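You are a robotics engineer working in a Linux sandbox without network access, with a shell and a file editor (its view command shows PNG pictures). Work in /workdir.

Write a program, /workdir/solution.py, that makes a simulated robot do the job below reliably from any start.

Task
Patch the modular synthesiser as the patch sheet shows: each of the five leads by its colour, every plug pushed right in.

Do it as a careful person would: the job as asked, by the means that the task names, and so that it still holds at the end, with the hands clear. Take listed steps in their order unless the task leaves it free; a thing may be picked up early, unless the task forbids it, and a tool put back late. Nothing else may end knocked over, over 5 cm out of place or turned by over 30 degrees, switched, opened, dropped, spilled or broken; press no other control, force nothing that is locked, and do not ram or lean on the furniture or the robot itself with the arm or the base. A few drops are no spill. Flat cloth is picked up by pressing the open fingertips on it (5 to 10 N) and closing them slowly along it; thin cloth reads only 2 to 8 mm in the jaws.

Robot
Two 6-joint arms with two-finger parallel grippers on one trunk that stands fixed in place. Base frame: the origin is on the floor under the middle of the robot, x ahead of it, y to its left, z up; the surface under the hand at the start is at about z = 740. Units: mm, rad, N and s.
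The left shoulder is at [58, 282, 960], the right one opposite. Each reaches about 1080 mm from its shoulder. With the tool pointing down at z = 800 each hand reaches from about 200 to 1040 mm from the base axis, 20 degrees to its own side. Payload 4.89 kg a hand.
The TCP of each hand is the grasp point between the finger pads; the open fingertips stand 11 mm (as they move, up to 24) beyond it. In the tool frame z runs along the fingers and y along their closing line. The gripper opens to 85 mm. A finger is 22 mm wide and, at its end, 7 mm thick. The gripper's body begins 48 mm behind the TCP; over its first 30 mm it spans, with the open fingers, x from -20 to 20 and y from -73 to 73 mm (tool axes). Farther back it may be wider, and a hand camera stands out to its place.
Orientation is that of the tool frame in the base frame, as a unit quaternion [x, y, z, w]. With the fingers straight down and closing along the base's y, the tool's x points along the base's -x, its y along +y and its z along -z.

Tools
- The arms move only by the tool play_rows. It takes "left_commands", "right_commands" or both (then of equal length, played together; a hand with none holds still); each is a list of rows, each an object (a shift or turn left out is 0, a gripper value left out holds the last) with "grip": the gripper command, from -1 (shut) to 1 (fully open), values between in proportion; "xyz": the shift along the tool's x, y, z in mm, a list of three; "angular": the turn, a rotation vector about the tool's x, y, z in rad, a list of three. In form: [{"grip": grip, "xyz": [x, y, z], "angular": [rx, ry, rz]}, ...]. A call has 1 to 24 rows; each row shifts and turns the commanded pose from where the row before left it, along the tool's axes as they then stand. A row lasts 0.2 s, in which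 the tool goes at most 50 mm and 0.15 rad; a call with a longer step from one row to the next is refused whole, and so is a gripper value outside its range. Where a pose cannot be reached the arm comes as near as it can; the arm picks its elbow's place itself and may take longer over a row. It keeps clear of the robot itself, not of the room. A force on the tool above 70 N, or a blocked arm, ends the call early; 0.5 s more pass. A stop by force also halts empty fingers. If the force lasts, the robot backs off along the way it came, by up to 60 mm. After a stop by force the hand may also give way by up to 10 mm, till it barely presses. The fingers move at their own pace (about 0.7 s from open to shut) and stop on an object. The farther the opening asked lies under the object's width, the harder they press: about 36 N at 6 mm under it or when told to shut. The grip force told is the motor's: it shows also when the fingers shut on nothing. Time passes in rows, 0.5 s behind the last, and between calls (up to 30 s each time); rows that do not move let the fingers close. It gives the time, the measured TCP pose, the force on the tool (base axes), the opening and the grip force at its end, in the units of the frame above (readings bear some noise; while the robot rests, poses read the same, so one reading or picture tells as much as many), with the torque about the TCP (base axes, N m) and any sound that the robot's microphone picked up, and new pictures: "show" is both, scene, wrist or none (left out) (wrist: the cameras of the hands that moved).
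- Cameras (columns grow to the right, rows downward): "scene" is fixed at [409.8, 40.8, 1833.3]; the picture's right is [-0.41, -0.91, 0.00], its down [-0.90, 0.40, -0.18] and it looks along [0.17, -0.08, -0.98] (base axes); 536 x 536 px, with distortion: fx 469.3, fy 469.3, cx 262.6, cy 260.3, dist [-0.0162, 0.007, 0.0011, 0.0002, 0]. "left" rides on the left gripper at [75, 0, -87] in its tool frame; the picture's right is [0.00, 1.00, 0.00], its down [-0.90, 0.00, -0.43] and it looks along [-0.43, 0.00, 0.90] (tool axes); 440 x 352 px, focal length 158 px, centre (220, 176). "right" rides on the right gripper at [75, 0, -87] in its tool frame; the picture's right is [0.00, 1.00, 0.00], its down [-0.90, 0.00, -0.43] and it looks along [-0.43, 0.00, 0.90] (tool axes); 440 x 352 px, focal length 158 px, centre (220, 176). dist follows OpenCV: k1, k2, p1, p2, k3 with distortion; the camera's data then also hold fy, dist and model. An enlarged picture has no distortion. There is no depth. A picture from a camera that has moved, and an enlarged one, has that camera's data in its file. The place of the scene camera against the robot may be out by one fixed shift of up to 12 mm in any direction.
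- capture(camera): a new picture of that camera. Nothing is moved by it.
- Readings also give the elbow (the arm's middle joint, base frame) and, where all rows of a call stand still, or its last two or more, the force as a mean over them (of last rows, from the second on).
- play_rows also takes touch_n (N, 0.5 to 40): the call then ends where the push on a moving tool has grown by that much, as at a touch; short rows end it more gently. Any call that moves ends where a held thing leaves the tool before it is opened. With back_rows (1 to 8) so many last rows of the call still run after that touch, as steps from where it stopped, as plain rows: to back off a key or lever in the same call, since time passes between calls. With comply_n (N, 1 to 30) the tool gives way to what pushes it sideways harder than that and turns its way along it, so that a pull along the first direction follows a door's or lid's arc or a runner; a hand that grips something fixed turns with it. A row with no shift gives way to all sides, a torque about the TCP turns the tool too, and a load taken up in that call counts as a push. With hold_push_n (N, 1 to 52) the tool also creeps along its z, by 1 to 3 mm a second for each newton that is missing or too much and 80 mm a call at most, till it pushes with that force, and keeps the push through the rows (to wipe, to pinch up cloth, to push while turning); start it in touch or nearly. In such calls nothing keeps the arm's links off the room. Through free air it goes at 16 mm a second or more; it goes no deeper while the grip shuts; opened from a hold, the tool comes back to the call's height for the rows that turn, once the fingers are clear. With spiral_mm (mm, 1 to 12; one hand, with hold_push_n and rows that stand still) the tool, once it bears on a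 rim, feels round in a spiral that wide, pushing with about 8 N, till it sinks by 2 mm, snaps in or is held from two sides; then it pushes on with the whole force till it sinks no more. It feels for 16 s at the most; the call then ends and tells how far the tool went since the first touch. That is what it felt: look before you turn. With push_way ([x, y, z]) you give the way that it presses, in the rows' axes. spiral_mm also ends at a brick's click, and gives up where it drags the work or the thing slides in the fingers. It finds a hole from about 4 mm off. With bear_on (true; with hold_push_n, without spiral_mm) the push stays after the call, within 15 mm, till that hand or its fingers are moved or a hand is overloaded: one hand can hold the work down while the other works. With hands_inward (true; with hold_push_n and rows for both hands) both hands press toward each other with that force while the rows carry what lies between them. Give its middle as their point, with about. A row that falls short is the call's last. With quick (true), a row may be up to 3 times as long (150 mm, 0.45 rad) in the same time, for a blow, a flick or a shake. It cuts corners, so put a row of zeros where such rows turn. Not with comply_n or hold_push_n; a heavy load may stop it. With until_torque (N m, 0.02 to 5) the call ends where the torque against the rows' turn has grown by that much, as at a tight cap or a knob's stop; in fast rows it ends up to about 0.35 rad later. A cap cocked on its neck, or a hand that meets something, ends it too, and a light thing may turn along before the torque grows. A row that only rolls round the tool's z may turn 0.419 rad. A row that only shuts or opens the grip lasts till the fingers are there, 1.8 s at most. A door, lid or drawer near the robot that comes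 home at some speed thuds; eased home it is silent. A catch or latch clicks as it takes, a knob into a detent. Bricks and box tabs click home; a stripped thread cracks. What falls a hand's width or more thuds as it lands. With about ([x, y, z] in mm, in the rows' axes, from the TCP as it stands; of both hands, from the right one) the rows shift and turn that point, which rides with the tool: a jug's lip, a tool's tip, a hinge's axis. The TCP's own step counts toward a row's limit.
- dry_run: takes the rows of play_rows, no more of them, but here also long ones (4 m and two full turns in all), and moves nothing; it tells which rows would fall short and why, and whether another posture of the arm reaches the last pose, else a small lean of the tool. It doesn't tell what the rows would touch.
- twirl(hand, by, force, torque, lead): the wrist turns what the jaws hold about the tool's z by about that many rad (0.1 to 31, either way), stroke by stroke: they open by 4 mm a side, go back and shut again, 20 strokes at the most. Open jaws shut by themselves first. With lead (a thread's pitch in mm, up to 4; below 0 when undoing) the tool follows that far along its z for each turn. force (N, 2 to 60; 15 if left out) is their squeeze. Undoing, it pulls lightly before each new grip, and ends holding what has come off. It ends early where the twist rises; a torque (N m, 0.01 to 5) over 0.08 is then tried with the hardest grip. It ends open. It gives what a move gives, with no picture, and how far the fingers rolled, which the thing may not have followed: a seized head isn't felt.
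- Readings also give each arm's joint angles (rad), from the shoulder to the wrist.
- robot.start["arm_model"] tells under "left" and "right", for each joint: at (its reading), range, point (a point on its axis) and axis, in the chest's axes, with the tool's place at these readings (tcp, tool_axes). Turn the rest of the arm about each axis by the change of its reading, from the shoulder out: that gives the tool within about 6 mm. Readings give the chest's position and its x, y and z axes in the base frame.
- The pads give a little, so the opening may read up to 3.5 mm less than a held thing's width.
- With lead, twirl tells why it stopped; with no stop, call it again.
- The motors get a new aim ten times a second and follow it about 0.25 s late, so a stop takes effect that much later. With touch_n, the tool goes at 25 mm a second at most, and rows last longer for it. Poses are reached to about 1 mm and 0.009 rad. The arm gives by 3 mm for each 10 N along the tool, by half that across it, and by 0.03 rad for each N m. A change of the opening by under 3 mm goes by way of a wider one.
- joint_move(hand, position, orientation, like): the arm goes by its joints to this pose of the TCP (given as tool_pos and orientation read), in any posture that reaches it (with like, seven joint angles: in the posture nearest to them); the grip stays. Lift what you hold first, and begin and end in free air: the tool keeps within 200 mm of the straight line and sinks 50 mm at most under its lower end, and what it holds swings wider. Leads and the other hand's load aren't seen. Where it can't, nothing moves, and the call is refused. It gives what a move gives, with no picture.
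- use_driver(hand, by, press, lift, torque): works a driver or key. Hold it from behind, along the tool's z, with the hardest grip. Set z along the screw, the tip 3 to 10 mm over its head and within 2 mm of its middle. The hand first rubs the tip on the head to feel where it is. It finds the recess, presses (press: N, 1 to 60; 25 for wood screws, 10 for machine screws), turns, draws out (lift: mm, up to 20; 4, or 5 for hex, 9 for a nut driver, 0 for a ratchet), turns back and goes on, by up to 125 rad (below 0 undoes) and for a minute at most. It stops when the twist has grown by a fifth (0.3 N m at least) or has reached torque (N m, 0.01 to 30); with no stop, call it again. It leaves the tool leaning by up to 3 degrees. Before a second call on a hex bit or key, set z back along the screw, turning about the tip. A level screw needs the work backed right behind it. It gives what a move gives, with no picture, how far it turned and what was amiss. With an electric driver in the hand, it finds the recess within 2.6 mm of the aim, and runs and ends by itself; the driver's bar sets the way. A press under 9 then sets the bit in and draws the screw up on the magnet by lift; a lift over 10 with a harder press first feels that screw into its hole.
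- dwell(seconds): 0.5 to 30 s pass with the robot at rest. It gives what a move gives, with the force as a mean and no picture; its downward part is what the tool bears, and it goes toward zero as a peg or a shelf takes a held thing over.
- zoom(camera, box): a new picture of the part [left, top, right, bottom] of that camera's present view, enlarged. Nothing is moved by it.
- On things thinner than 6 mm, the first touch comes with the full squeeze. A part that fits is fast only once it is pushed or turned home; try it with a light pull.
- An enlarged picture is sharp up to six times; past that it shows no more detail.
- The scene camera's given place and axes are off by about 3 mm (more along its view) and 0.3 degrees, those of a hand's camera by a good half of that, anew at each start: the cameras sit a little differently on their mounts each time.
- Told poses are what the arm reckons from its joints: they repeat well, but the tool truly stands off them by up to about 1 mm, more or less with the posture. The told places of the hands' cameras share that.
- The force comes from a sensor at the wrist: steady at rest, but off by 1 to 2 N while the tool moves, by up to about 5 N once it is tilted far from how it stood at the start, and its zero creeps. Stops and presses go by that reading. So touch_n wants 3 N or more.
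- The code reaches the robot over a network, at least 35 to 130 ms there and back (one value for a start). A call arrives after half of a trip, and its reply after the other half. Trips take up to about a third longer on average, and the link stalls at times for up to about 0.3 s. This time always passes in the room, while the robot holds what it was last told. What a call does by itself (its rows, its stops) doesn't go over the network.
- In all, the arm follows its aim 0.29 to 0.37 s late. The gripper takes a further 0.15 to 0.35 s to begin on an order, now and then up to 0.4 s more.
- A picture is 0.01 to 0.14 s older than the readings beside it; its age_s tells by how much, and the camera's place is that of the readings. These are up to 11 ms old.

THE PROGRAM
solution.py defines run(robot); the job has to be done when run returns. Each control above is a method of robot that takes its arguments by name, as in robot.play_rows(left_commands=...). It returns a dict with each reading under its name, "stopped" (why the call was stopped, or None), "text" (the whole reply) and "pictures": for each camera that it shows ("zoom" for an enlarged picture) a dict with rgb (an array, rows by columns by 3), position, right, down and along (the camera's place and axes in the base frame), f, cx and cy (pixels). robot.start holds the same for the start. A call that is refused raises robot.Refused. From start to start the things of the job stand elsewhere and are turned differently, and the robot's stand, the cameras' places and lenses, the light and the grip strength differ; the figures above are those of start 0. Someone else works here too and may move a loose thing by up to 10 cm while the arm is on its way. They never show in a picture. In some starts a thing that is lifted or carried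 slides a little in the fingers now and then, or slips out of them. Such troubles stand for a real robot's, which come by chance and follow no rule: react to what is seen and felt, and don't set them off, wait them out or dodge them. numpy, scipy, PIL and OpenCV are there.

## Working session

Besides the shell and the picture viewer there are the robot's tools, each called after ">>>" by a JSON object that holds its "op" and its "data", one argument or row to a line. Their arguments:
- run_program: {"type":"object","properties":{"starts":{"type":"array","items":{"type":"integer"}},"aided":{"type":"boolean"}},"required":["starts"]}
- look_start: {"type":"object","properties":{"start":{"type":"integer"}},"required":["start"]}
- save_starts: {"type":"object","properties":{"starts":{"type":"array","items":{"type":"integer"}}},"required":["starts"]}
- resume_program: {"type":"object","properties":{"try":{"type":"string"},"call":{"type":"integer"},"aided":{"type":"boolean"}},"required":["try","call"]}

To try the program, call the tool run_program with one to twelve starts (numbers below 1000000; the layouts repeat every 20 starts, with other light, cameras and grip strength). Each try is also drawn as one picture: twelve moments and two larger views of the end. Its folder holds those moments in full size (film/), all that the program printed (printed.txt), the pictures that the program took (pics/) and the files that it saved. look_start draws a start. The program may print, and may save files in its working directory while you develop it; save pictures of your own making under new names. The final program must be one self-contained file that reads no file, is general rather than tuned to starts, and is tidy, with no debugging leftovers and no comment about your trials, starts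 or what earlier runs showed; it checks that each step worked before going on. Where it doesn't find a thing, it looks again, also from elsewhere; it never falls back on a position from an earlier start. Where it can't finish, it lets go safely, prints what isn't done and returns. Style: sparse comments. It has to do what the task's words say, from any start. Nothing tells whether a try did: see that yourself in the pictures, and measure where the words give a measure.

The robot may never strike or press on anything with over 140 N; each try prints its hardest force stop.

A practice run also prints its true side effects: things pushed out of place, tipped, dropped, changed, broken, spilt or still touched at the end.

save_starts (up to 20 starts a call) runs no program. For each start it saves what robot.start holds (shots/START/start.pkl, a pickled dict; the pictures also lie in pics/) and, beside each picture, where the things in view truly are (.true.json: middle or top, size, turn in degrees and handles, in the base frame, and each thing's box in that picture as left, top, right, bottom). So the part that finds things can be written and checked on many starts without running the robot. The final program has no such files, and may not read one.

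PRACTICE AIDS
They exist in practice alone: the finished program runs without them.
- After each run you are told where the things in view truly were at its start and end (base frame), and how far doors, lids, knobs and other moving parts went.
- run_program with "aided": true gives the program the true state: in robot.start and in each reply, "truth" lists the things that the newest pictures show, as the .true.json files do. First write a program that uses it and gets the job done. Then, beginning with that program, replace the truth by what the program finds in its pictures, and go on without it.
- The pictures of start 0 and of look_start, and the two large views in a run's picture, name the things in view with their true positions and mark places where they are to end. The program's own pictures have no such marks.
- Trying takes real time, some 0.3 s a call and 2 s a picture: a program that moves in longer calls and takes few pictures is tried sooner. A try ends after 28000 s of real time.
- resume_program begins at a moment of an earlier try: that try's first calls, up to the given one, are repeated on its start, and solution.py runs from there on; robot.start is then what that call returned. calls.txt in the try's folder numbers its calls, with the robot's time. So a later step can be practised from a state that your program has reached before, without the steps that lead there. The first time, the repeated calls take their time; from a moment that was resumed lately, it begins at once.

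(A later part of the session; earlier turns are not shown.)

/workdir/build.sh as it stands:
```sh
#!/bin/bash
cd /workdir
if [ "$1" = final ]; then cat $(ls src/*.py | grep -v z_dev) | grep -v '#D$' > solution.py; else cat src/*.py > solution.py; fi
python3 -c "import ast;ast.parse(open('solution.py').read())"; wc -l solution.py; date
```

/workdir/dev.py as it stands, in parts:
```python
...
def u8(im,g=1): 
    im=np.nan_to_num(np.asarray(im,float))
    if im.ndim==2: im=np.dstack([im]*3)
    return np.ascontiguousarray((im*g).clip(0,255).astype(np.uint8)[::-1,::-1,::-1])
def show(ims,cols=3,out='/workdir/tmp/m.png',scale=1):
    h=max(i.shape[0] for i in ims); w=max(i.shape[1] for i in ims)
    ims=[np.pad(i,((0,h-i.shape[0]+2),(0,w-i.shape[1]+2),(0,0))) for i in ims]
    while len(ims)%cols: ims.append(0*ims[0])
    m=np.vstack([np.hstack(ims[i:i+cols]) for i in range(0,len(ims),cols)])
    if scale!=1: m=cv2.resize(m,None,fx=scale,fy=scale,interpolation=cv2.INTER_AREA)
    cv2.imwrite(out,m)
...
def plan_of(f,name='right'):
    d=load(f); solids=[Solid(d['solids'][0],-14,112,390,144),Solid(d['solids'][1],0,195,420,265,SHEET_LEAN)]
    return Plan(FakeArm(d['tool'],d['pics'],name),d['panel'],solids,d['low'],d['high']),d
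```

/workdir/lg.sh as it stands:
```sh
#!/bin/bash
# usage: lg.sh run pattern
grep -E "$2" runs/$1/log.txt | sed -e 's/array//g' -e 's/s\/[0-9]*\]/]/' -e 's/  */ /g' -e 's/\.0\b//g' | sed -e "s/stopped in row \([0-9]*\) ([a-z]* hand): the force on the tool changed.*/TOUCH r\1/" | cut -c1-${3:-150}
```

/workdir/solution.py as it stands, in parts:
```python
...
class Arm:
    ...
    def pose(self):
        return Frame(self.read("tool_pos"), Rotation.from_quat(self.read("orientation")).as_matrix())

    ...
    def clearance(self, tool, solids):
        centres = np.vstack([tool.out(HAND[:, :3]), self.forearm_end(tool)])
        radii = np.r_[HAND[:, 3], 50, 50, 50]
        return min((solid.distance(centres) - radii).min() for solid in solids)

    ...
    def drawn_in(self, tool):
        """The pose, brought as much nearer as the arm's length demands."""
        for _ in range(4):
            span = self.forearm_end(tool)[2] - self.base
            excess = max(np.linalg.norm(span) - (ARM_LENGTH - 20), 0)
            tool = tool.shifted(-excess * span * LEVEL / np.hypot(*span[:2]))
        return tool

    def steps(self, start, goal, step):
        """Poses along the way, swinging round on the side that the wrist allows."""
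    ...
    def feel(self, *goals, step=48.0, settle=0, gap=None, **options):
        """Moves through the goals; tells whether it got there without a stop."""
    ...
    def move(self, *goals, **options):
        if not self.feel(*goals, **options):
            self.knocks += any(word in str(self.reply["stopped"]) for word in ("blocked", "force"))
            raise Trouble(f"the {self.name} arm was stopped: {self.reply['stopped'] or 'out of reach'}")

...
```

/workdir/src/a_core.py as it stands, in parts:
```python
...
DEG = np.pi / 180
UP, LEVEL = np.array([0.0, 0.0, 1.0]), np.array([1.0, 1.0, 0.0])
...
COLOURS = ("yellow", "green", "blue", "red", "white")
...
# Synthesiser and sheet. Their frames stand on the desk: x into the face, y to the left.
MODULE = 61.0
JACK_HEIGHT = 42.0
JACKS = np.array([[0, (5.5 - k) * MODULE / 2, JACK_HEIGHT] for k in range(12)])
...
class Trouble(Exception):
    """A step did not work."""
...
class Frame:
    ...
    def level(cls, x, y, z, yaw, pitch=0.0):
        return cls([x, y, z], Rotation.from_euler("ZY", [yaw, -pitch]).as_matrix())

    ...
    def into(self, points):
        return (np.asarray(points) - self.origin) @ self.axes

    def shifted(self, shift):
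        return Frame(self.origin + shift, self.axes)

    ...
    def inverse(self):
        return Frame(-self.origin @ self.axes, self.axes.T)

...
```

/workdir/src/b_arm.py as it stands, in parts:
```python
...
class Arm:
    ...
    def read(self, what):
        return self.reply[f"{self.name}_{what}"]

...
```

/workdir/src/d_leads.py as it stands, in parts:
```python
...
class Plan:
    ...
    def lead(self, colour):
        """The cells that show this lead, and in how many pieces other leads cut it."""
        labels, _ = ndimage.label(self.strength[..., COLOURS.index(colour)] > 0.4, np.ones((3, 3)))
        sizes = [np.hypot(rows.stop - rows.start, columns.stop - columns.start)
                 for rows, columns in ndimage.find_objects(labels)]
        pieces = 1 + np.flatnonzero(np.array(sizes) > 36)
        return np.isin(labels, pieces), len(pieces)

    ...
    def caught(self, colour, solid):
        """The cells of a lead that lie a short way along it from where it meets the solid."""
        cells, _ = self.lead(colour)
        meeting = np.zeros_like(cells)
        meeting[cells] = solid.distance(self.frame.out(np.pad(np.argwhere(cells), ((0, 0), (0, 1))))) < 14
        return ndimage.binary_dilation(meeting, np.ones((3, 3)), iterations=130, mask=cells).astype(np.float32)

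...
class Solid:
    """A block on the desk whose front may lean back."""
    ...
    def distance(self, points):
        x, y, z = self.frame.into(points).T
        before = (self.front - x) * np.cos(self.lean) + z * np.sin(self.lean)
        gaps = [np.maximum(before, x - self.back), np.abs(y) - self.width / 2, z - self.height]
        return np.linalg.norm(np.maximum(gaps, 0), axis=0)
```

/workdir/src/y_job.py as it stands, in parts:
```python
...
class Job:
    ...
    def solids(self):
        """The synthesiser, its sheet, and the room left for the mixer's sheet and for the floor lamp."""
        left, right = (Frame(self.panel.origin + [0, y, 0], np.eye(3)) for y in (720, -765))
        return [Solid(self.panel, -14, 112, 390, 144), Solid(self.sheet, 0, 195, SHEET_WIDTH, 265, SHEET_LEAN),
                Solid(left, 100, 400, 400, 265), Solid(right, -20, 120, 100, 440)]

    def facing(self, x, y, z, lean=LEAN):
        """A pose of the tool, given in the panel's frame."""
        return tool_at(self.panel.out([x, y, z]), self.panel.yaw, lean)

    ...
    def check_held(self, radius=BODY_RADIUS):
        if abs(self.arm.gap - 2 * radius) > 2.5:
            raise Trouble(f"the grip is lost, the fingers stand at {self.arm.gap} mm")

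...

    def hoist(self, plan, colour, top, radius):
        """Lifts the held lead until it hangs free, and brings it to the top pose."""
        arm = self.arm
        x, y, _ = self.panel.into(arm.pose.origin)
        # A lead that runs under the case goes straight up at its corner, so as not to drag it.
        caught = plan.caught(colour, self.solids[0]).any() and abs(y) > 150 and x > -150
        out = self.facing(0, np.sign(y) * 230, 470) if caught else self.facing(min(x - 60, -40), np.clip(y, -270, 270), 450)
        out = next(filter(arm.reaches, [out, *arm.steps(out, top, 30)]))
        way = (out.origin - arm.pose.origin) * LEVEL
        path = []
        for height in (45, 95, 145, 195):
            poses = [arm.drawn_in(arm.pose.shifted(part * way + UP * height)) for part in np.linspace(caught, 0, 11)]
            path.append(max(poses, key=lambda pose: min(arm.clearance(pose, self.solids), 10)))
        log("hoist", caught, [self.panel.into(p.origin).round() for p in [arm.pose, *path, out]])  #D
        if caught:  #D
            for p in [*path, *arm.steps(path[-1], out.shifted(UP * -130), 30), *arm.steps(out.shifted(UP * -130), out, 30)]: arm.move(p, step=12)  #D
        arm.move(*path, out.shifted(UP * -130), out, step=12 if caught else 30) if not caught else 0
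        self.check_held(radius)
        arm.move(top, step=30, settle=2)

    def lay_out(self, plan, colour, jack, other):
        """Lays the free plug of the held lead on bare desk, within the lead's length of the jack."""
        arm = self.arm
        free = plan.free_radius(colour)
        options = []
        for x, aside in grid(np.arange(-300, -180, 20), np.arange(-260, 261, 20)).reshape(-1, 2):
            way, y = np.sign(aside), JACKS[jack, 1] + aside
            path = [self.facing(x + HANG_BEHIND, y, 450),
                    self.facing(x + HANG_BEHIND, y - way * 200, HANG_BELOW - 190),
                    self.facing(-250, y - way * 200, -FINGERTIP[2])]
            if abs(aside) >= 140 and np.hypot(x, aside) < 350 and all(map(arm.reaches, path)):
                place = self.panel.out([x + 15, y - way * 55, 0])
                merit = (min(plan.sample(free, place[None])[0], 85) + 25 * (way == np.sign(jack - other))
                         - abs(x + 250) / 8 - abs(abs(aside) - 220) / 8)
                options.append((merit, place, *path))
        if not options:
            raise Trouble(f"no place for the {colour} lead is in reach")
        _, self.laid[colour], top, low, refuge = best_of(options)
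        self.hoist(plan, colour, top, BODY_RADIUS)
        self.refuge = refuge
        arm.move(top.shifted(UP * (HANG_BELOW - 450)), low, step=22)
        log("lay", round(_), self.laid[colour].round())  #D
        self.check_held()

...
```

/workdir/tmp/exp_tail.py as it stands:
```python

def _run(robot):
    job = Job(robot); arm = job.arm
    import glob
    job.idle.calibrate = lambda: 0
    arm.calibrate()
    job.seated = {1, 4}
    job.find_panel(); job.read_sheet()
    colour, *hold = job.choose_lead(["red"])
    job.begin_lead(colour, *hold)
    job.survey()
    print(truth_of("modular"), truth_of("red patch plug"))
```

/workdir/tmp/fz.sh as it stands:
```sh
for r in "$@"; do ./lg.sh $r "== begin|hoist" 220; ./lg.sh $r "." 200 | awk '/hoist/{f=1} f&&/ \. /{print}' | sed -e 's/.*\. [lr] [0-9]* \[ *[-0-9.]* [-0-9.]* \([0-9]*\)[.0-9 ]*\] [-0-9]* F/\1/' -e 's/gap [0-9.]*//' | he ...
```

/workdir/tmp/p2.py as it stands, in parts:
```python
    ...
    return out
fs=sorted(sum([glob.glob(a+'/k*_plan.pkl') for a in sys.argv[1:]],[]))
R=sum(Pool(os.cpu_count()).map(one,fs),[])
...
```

View /workdir/runs/016_start29/film.png

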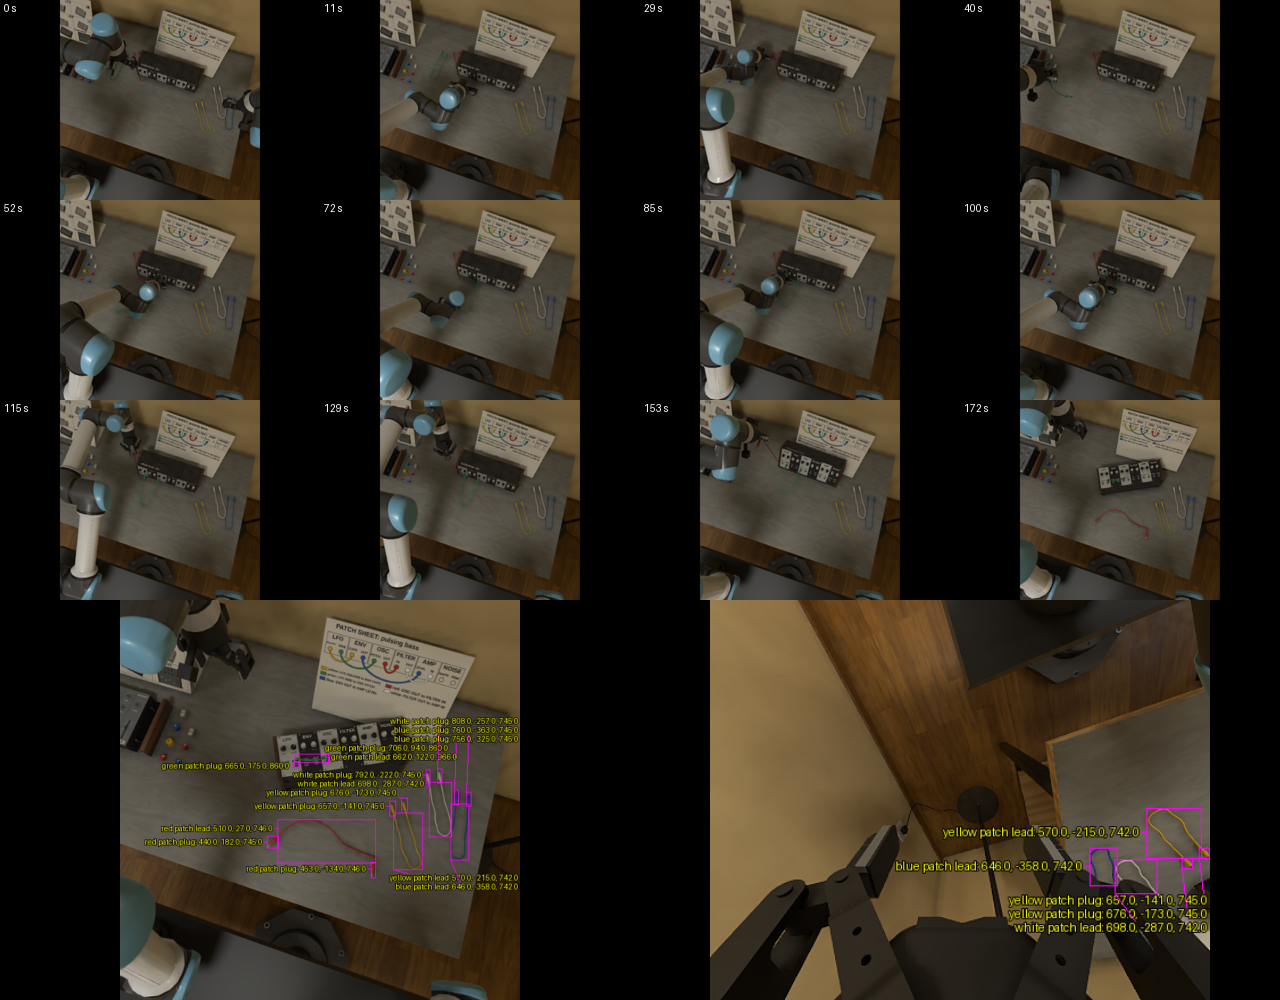

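```bash
cd /workdir && ls runs/016_start29 runs/016_start29/film; bash tmp/fz.sh 016_start29 017_start31; cat dev.py; cat runs/016_start29/printed.txt | head -20
```

```text
runs/016_start29:
calls.txt
film
film.png
k001_wide.jpg
k001_wide.pkl
k002_sheet.jpg
k002_sheet.pkl
k003_plan.jpg
k003_plan.pkl
k004_plan.jpg
k004_plan.pkl
log.txt
pics
printed.txt
solution.py

runs/016_start29/film:
00_0s.png
01_11s.png
02_29s.png
03_40s.png
04_52s.png
05_72s.png
06_85s.png
07_100s.png
08_115s.png
09_129s.png
10_153s.png
11_172s.png
[24 107] == begin red False -6.1 [829. 330. 744.] -150
[29 121] hoist True [([ 93., 254., 26.]), ([ 83., 251., 71.]), ([ 65., 247., 121.]), ([ 0., 230., 171.]), ([ 0., 230., 221.]), ([ 0., 230., 470.])]
810 [-0.7 -0.3 0.5] 862 [0.5 0.3 0.6] 911 [ 1. -0.1 0.9] 958 [ 0.6 -2.8 -6.2] 968 [ 1.5 -2.5 -7.2] 974 [ 0.7 -2.8 -7.7] 981 [ 0.9 -2.5 -8.5] 989 [ 1.1 -1.8 -7.5] 993 [ 1.7 -2.5 -11.9] 1001 [ 1.1 -2.7 -12.5] 1006 [ 1. -2.6 -13.4] 1018 [ 1. -3.3 -14. ] 1023 [ 0.7 -1.3 -10.6] 1025 [ 1. -2.3 -14.9] 1034 [ 0.4 -2.5 -14.5] 1042 [ 0.5 -2.5 -13.4] 1047 [ 0.2 -2.4 -14.8] 1052 [ 0.5 -2.7 -16.4] 1061 [ -0.3 -3.1 -17. ] 1069 [ -0.5 -2.8 -13.4] 1076 [ -0.8 -2.2 -13.7] 1079 [ -0.3 -2.9 -16.3] 1107 [-0.8 -0.5 -6.4] 1130 [ -1.2 -1.8 -13.3] 1164 [-0.8 -0.6 -5.3] 1184 [-1.1 -0.9 -6.7] 1208 [ -1.1 -1.6 -14.2] 1189 [ 2.3 0. -12.6] 776 [-1.3 0. -0.8] 776 [-1.5 -0.1 -1. ] 836 [-1.7 -0.1 -1.1] 1220 [-0.4 -0.2 0.1] 
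[24 102] == begin red False -1.5 [605. 187. 744.] -8
[29 113] hoist True [([-72., 168., 25.]), ([-43., 193., 70.]), ([-43., 193., 120.]), ([ -0., 230., 170.]), ([ -0., 230., 220.]), ([ -0., 230., 470.])]
811 [-1. -1.2 -0.3] 857 [ 2.7 -1. -11.8] 916 [-1. -0.5 -0.4] 961 [-0.2 -1. -1.1] 992 [-0.7 -0.7 -0.9] 1021 [-0.5 -0.7 -1. ] 1051 [-0.7 -0.6 -1.2] 1080 [-0.5 -1. -0.7] 1107 [-0.9 -0.8 -1.1] 1133 [-0.5 -0.5 -0.7] 1158 [-0.5 -0.8 -0.8] 1185 [-0.6 -1.3 -1.1] 1211 [-0.6 -0.4 -0.8] 1190 [-0.3 -0.7 -0.1] 777 [-1.1 -0.1 0.1] 777 [-0.7 -0.2 -0.1] 837 [-0.5 -0.7 -0.6] 1222 [-0.2 0. 0.2] 
import pickle,glob,sys,os,time
src=''.join(open(f).read() for f in sorted(glob.glob('/workdir/src/*.py')) if 'z_dev' not in f)
exec(compile(src,'src','exec'))
np.set_printoptions(suppress=True, linewidth=200)
VERB=[False]
def log(*a):
    if VERB[0]: print(*a)
KEPT=[]
def keep(name,image=None,**k): KEPT.append((name,image))
def truth_of(n): return []
I3=Frame(np.zeros(3),np.eye(3))
def _un(v):
    if isinstance(v,dict) and 'rgb' in v: return Picture(v,I3)
    if isinstance(v,tuple) and len(v)==3 and isinstance(v[0],str) and v[0]=='frame': return Frame(v[1],v[2])
    if isinstance(v,list): return [_un(x) for x in v]
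    return v
def load(f):
    f=sorted(glob.glob(f))[0]
    return {k:_un(v) for k,v in pickle.load(open(f,'rb')).items()}
def u8(im,g=1): 
    im=np.nan_to_num(np.asarray(im,float))
    if im.ndim==2: im=np.dstack([im]*3)
    return np.ascontiguousarray((im*g).clip(0,255).astype(np.uint8)[::-1,::-1,::-1])
def show(ims,cols=3,out='/workdir/tmp/m.png',scale=1):
    h=max(i.shape[0] for i in ims); w=max(i.shape[1] for i in ims)
    ims=[np.pad(i,((0,h-i.shape[0]+2),(0,w-i.shape[1]+2),(0,0))) for i in ims]
    while len(ims)%cols: ims.append(0*ims[0])
    m=np.vstack([np.hstack(ims[i:i+cols]) for i in range(0,len(ims),cols)])
    if scale!=1: m=cv2.resize(m,None,fx=scale,fy=scale,interpolation=cv2.INTER_AREA)
    cv2.imwrite(out,m)
class FakeArm(Arm):
    def __init__(s,tool,pics,name='right'):
        st=pickle.load(open('/workdir/shots/0/start.pkl','rb'))
        class R: start=st
        Arm.__init__(s,R,name); s._tool=tool; s.pics=pics; s.aim=tool
    pose=property(lambda s: s._tool if hasattr(s,'_tool') else Arm.pose.fget(s))
    def enlarge(s,pixel,times):
        p=s.pics[0]; s.pics=s.pics[1:]+[p]; return p
def plan_of(f,name='right'):
    d=load(f); solids=[Solid(d['solids'][0],-14,112,390,144),Solid(d['solids'][1],0,195,420,265,SHEET_LEAN)]
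    return Plan(FakeArm(d['tool'],d['pics'],name),d['panel'],solids,d['low'],d['high']),d
[] [([453.0, -134.0, 746.0], -165.0, 81), ([440.0, 182.0, 745.0], -26.0, 90)]
```

```bash
cd /workdir && cat > tmp/v1.py <<'E'
exec(open('dev.py').read())
ims=[]
for f in ['08_115s','09_129s','10_153s']:
    im=cv2.imread(f'runs/016_start29/film/{f}.png'); print(im.shape)
    h,w=im.shape[:2]
    c=im[int(h*0.05):int(h*0.5),int(w*0.15):int(w*0.75)]
    ims.append(cv2.resize(c,None,fx=640/c.shape[1],fy=640/c.shape[1],interpolation=cv2.INTER_CUBIC))
im=cv2.imread('runs/016_start29/k003_plan.jpg'); print(im.shape)
ims.append(cv2.resize(im[100:400,200:600],None,fx=1.6,fy=1.6))
show(ims,2)
E
python3 tmp/v1.py
```

```text
(400, 640, 3)
(400, 640, 3)
(400, 640, 3)
(710, 790, 3)
```

View /workdir/tmp/m.png

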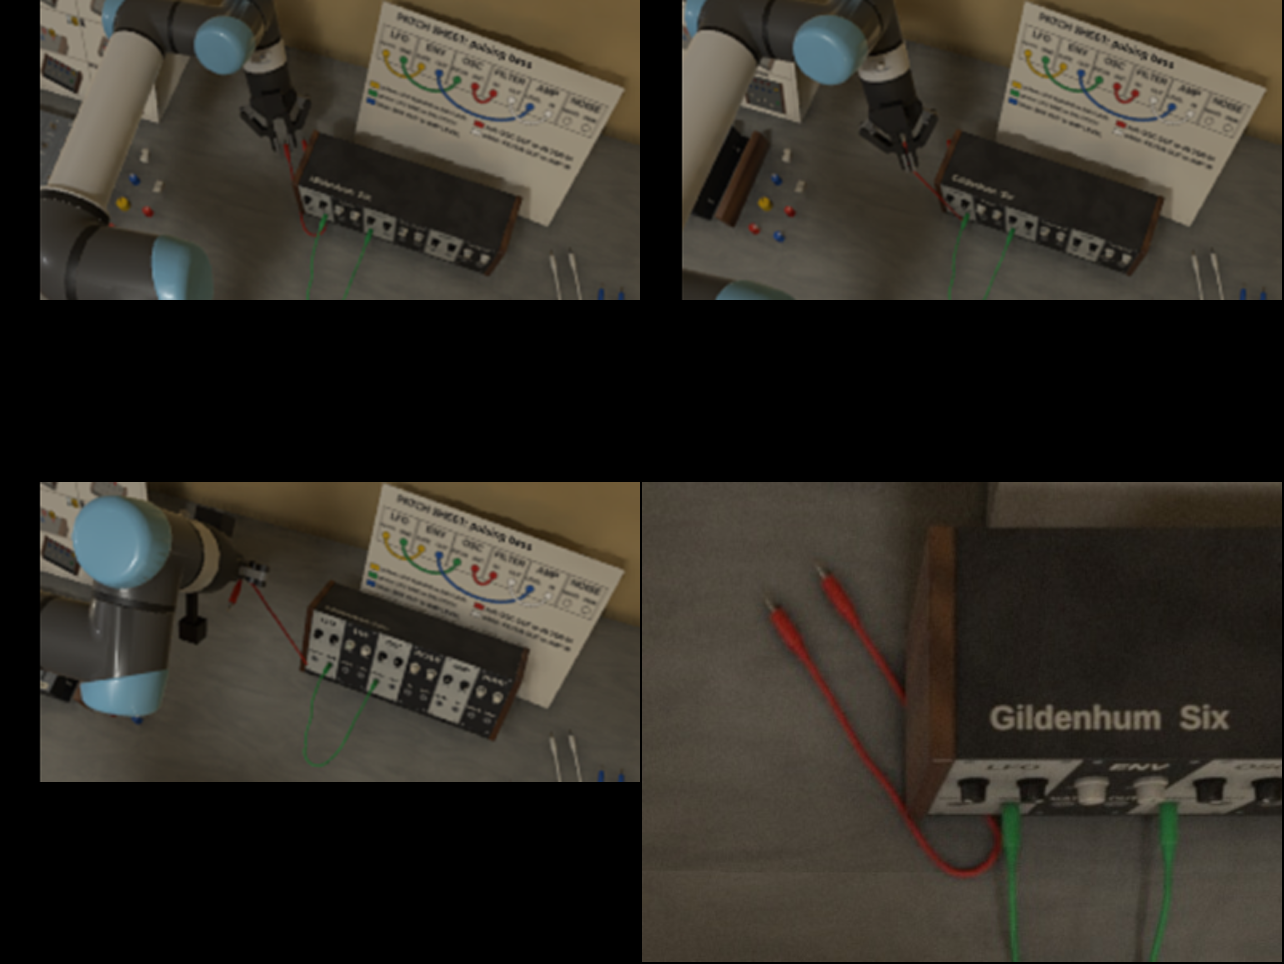

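```bash
cd /workdir
cat > tmp/v2.py <<'E'
exec(open('dev.py').read())
ims=[];seen=set()
for r in sorted(glob.glob('runs/01[1-5]_start*'))[::-1]+sorted(glob.glob('runs/009_start*')):
    n=int(r.split('start')[1])%20
    if n in seen: continue
    fs=sorted(glob.glob(r+'/k*_plan.pkl'))
    if not fs or not glob.glob(r+'/k001_wide*'): continue
    seen.add(n)
    try: plan,d=plan_of(fs[0],'left')
    except Exception as e: print(r,e); continue
    s=Solid(d['solids'][0],-14,112,390,144)
    out={}
    for c in COLOURS:
        cells,k=plan.lead(c)
        if cells.any(): out[c]=(round(s.distance(plan.frame.out(np.pad(np.argwhere(cells),((0,0),(0,1))))).min()),k)
    print(n,out)
    if min(v[0] for v in out.values())<30:
        x0,y0=(np.array([-220,60])-d['low']).astype(int)
        im=u8(plan.rgb[x0:x0+420,y0:y0+480]); im=(im*(110/im.mean())).clip(0,255).astype(np.uint8)
        cv2.putText(im,str(n),(5,25),0,1,(0,255,255),2); ims.append(im)
show(ims,3,scale=0.85)
E
python3 tmp/v2.py
```

```text
18 {'yellow': (29, 2), 'green': (95, 1), 'red': (26, 1), 'white': (324, 3)}
17 {'green': (144, 1), 'red': (30, 1), 'white': (356, 1)}
15 {'yellow': (24, 2), 'green': (144, 1), 'red': (32, 1), 'white': (354, 1)}
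12 {'yellow': (40, 2), 'green': (141, 1), 'red': (44, 1), 'white': (347, 1)}
11 {'yellow': (27, 2), 'green': (143, 1), 'red': (6, 2), 'white': (6, 2)}
9 {'yellow': (334, 1), 'green': (113, 1), 'red': (6, 3), 'white': (347, 1)}
7 {'yellow': (28, 1), 'green': (104, 1), 'red': (18, 1), 'white': (350, 1)}
2 {'yellow': (51, 2), 'green': (68, 1), 'red': (14, 1), 'white': (344, 1)}
5 {'yellow': (22, 2), 'green': (142, 1), 'red': (6, 3), 'white': (98, 2)}
3 {'yellow': (34, 2), 'green': (131, 1), 'red': (33, 1)}
10 {'yellow': (21, 1), 'green': (102, 1), 'red': (30, 1), 'white': (30, 2)}
6 {'yellow': (22, 1), 'green': (117, 1), 'red': (31, 1), 'white': (357, 1)}
4 {'yellow': (32, 2), 'green': (92, 1), 'red': (55, 2), 'white': (338, 1)}
13 {'yellow': (17, 2), 'green': (94, 1), 'red': (37, 1), 'white': (351, 1)}
1 {'yellow': (28, 2), 'green': (148, 1), 'red': (40, 1), 'white': (340, 2)}
```

View /workdir/tmp/m.png

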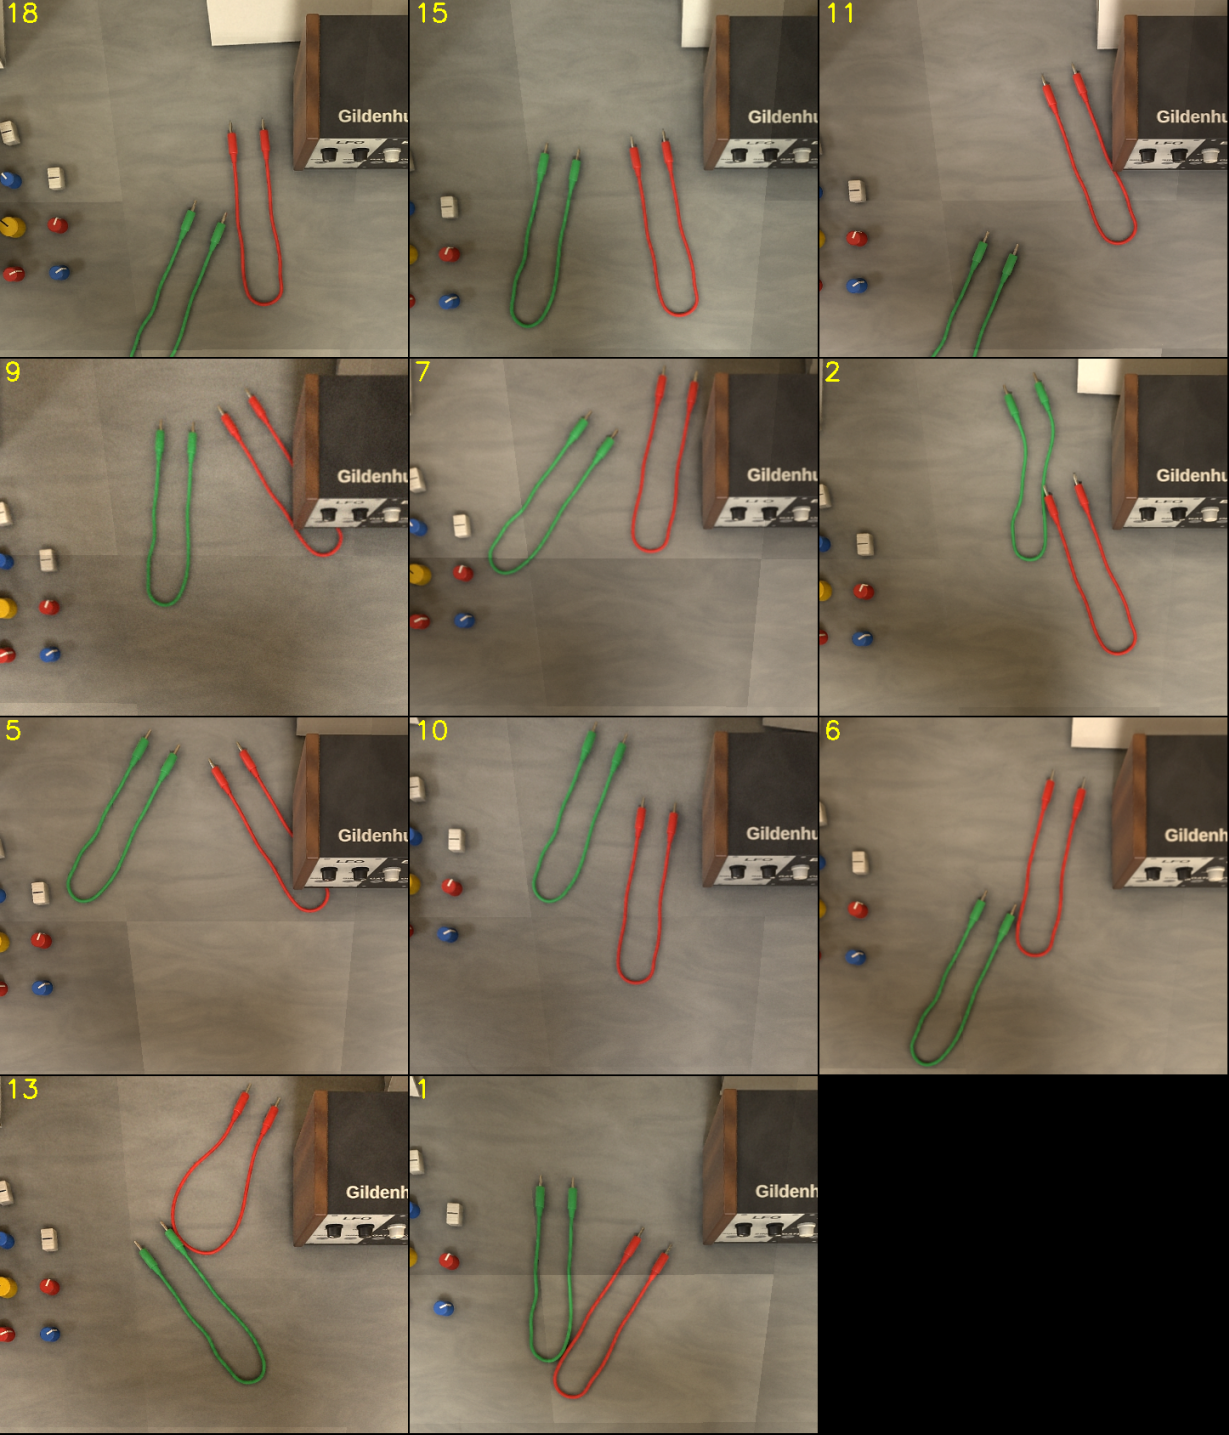

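```bash
cd /workdir && cat tmp/ed.py && cat > tmp/e1.py <<'E'
exec(open('tmp/ed.py').read())
s=open('src/y_job.py').read()
a=s.index('    def hoist(self'); b=s.index('    def lay_out(self')
new='''    def free_lead(self):
        """Draws the held lead out from under the synthesiser while the other hand tilts that back."""
        arm, helper = self.arm, self.idle
        inward, left, _ = self.panel.axes.T
        lifted = arm.pose.shifted(UP * 10)
        way = left * (420 * arm.side - self.panel.into(lifted.origin)[1]) - inward * 60
        out = max((arm.drawn_in(lifted.shifted(part * way)) for part in np.linspace(1, 0, 11)),
                  key=lambda pose: min(arm.clearance(pose, self.solids), 6))
        before = self.facing(-45, MODULE * helper.side, 140, 50 * DEG)
        away = before.shifted(UP * 60 - inward * 80)
        edge = self.panel @ Frame.level(CASE_DEPTH, 0, 0, 0)
        arc = []
        try:
            helper.move(helper.ready, away, before, gap=0, settle=1)
            if helper.feel(before.shifted(inward * 28), step=2.5, touch_n=4):
                self.panel_moved = True
                raise Trouble("the synthesiser has been moved")
            arc = [edge @ Frame.level(0, 0, 0, 0, -tilt * DEG) @ edge.inverse() @ helper.pose for tilt in range(14)]
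            helper.move(*arc)
            arm.move(lifted, out, touch_n=6)
        finally:
            helper.move(*arc[::-1], before, away, helper.ready, helper.rest)

    def hoist(self, plan, colour, top, radius):
        """Lifts the held lead until it hangs free, and brings it to the top pose."""
        arm, guard = self.arm, {}
        if plan.caught(colour, self.solids[0]).any():
            self.free_lead()
            guard = {"touch_n": 7}
        x, y, _ = self.panel.into(arm.pose.origin)
        out = self.facing(min(x - 60, -40), np.clip(y, -270, 270), 450)
        out = next(filter(arm.reaches, [out, *arm.steps(out, top, 30)]), top)
        arm.move(arm.drawn_in(arm.pose.shifted(UP * 60)), arm.drawn_in(arm.pose.shifted(UP * 195)),
                 out.shifted(UP * -130), out, step=30, **guard)
        self.check_held(radius)
        arm.move(top, step=30, settle=2)

'''
s=s[:a]+new+s[b:]
s=s.replace('Solid(self.panel, -14, 112, 390, 144)','Solid(self.panel, -14, CASE_DEPTH, 390, 144)')
open('src/y_job.py','w').write(s)
s=open('src/a_core.py').read()
s=s.replace('MODULE = 61.0\n','MODULE, CASE_DEPTH = 61.0, 112.0\n')
open('src/a_core.py','w').write(s)
s=open('src/d_leads.py').read()
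s=s.replace('(0, 1))))) < 14','(0, 1))))) < 11')
open('src/d_leads.py','w').write(s)
E
python3 tmp/e1.py; cat src/*.py tmp/exp_tail.py > solution.py; sed -n 75,82p runs/015_start29/calls.txt | cut -c1-150; ./lg.sh 012_start5 "==" 
```

```text
def edit(p,*pairs):
    p='/workdir/src/'+p; s=open(p).read()
    for a,b in pairs:
        assert s.count(a)==1,(p,s.count(a),a)
        s=s.replace(a,b)
    open(p,'w').write(s)
def between(p,a,b,new):
    p='/workdir/src/'+p; s=open(p).read(); i=s.index(a); j=s.index(b,i); open(p,'w').write(s[:i]+new+s[j:])
75 86.7 s play_rows
76 87.7 s play_rows
77 88.6 s play_rows
78 89.8 s play_rows
79 91.1 s play_rows
80 93.7 s play_rows
81 93.8 s zoom
82 94.0 s zoom
[27 17] == begin green True 8.3 [838. 415. 740.] -29
[51 53] == finish green 1
[92 86] == begin red False -4 [808. 338. 744.] -150
[117 121] == begin red True 7.2 [471. 357. 740.] 140
[132 134] == begin red True 6.7 [437. 54. 740.] -176
[182 192] == begin red True 6.9 [445. 77. 740.] -8
[219 241] == finish red 5
[274 284] == begin blue True 8.5 [ 848. -253. 740.] 17
[298 320] == finish blue 8
[337 353] == begin white True 5.2 [ 661. -253. 740.] -32
[361 388] == finish white 9
[400 421] == begin yellow False 3.6 [ 607. -203. 744.] 8
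[424 448] == begin yellow True 1.4 [ 420. -108. 740.] -77
[448 485] == finish yellow 2
```

>>> {"op": "resume_program", "data": {
  "try": "015_start29",
  "call": 80,
  "aided": true
}}

```text
start 29: the program ran to its end; ended at 185 s after 56 calls; force stops 0; side effects: none; picture: runs/018_start29/film.png
truly, at the start (base frame, mm): yellow patch lead middle [570.0, -215.0, 742.0]; yellow patch plug middle [657.0, -141.0, 745.0], turned 121.0 degrees; yellow patch plug middle [676.0, -173.0, 745.0], turned 121.0 degrees; green patch lead middle [726.0, 420.0, 742.0]; green patch plug middle [839.0, 429.0, 745.0], turned 85.0 degrees; green patch plug middle [836.0, 391.0, 745.0], turned 85.0 degrees; blue patch lead middle [646.0, -358.0, 742.0]; blue patch plug middle [756.0, -325.0, 745.0], turned 97.0 degrees; blue patch plug middle [760.0, -363.0, 745.0], turned 97.0 degrees; red patch lead middle [772.0, 273.0, 742.0]; red patch plug middle [857.0, 348.0, 745.0], turned 121.0 degrees; red patch plug middle [877.0, 315.0, 745.0], turned 122.0 degrees; white patch lead middle [698.0, -287.0, 742.0]; white patch plug middle [792.0, -222.0, 745.0], turned 115.0 degrees; white patch plug middle [808.0, -257.0, 745.0], turned 115.0 degrees; modular synthesiser middle [778.0, 79.0, 812.0], turned -91.0 degrees
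truly, at the end (base frame, mm): yellow patch lead middle [570.0, -215.0, 742.0]; yellow patch plug middle [657.0, -141.0, 745.0], turned 121.0 degrees; yellow patch plug middle [676.0, -173.0, 745.0], turned 121.0 degrees; green patch lead middle [615.0, 174.0, 761.0]; green patch plug middle [724.0, 218.0, 782.0], turned 89.0 degrees; green patch plug middle [722.0, 127.0, 782.0], turned 88.0 degrees; blue patch lead middle [646.0, -358.0, 742.0]; blue patch plug middle [756.0, -325.0, 745.0], turned 97.0 degrees; blue patch plug middle [760.0, -363.0, 745.0], turned 97.0 degrees; red patch lead middle [560.0, -11.0, 743.0]; red patch plug middle [451.0, -131.0, 745.0], turned -72.0 degrees; red patch plug middle [530.0, 158.0, 745.0], turned -167.0 degrees; white patch lead middle [698.0, -287.0, 742.0]; white patch plug middle [792.0, -222.0, 745.0], turned 115.0 degrees; white patch plug middle [808.0, -257.0, 745.0], turned 115.0 degrees
[] [([451.0, -131.0, 745.0], -162.0, 89), ([530.0, 158.0, 745.0], -257.0, 90)]
```

```bash
cd /workdir && ./lg.sh 018_start29 "." 170 | tail -34; cat tmp/exp_tail.py | sed 's/    job.survey()/    job.find_panel()/' > tmp/t && mv tmp/t tmp/exp_tail.py; sed -n 86,92p runs/012_start5/calls.txt;  cat src/*.py tmp/exp_tail.py > solution.py
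```

```text
[5 100] . l 7 [625.6 174.4 919.9] -2 F [-1.3 -0.3 -0.7] gap 84.7 
[7 102] . l 5 [621.6 -7.1 920.3] -1 F [-1.4 -0.4 -0.9] gap 84.7 
[8 102] fit_panel [-2.78 0.39 1.12 -0.09] max 0.23 [[0, 2, 3, 5, 6], [5, 6, 7, 8, 9, 10, 11]]
[9 105] . l 7 [ 701.2 82.9 1141.4] -2 F [-2.2 -0.1 -0.6] gap 85.1 
[10 105] sheet [876. 13. 740.] -5.8 0.82
[11 105] keep k002_sheet
[11 105] sheet [26. -1. 0. 33.75] [0.48 0.59 0.52 0.55 0.55 0.57 0.54 0.12 0.62 0.1 0.01 0.01] {7: 1.33, 9: 1.3, 10: 1.04, 11: 1.05} {'yellow': [0, 2], 'green': [1, 4], '
[12 107] . l 7 [ 701.9 321.5 1220.7] -2 F [-0.3 -0.7 0.4] gap 84.7 
[24 107] keep k003_plan
[24 107] plug red [858.7 347.9 745. ] 32 [0.92 0.88 0.59 0.88]
[24 107] plug red [878.7 315.3 745. ] 31 [0.88 0.86 0.64 0.95]
[24 107] hold left [848. 341. 740.] room 29.5 clear -32 turn 32 True 0
[24 107] hold left [868. 309. 740.] room 29.5 clear -39 turn 35 True 0
[24 107] == begin red False -6.1 [830. 330. 744.] -150
[25 115] . l 22 [831.1 332.2 836.8] -150 F [0.8 0. 2.3] gap 20.1 
[26 116] . l 2 [832.3 331.4 788.4] -150 F [1. 0.1 1.7] gap 10.6 
[27 118] . l 3 [832.3 331.4 772.4] -150 F [0.8 0.1 2.4] gap 10.6 {'touch_n': 6} 
[28 120] . l 8 [832. 331.1 766.8] -150 F [0.9 0.6 2.6] gap 10.6 {'touch_n': 4} TOUCH r7
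[28 120] touch height 0.1 rise 0
[29 121] . l 1 [832. 331. 766.8] -150 F [0.7 0.1 2.1] gap 2.3 
[30 126] . r 20 [683.3 21.5 880.7] -2 F [-1.3 0.8 -0.6] gap 0 
[31 129] . r 12 [703.9 20.3 881.8] -2 F [-2.8 0.9 -0.2] gap 0 {'touch_n': 4} TOUCH r11
[32 132] . r 13 [737.6 19.7 907.5] -2 F [-8.2 -0.6 -2. ] gap 0 
[33 139] . l 4 [787.6 466. 777.2] -150 F [ 1.2 -0.5 1.4] gap 2.3 {'touch_n': 6} 
[34 145] . r 24 [ 437.6 -181.7 977.6] 0 F [-0.2 0.4 -0.3] gap 0 
[35 148] . r 10 [ 261.3 -599.5 978.5] -20 F [-0.1 0.3 0.4] gap 0 
[36 163] . l 24 [ 703.9 358.4 1056.1] -10 F [-1.1 -0.1 -1.4] gap 2.3 {'touch_n': 7} 
[37 169] . l 6 [ 699. 351.8 1190.6] -2 F [-1.4 -0.2 -1.6] gap 2.3 {'touch_n': 7} 
[38 172] . l 11 [ 494.2 207.4 1190.9] -1 F [-0.9 -0.5 -1.3] gap 2.3 
[39 177] . l 21 [ 484.3 -130.4 774.7] -2 F [-1.4 0. -0.8] gap 2.3 
[40 179] . l 1 [ 483.9 -130.4 774.4] -2 F [-1.5 0.1 -0.6] gap 10.3 
[41 180] . l 3 [ 448.7 -129.4 835.2] -2 F [-1.6 -0.4 -1.1] gap 10.3 
[42 184] . l 15 [ 704.1 321.1 1220.8] -2 F [ 0. -0.3 -0.1] gap 85.1 
[54 184] keep k004_plan
86 86.9 s zoom
87 87.0 s zoom
88 87.1 s zoom
89 87.2 s zoom
90 87.3 s zoom
91 87.4 s zoom
92 87.6 s zoom
```

View /workdir/runs/018_start29/film.png

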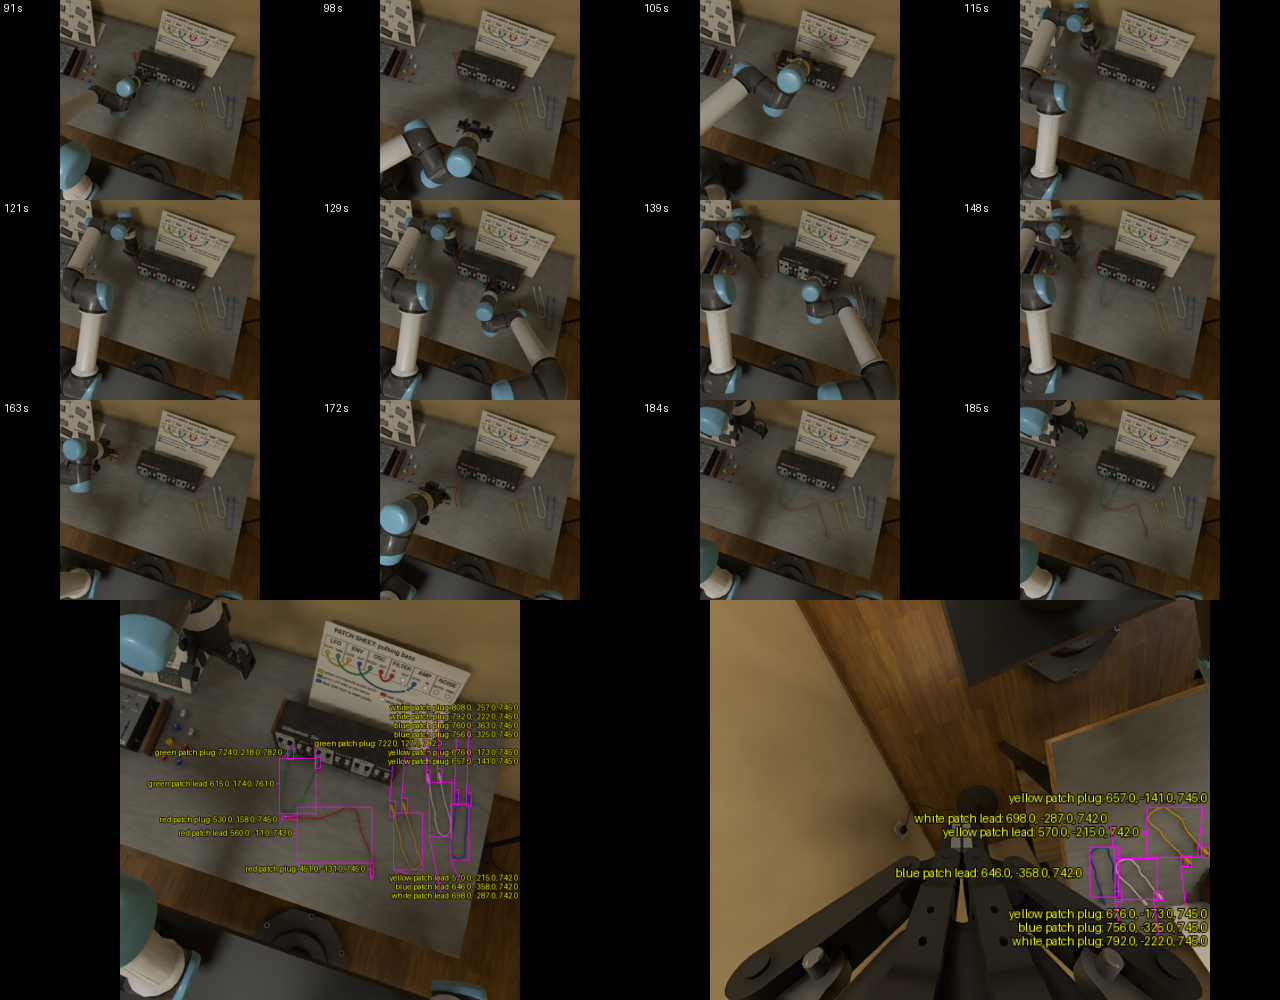

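```bash
cd /workdir && cp -r src old/src_018 && ./build.sh
```

```text
1254 solution.py
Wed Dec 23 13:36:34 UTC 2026
```

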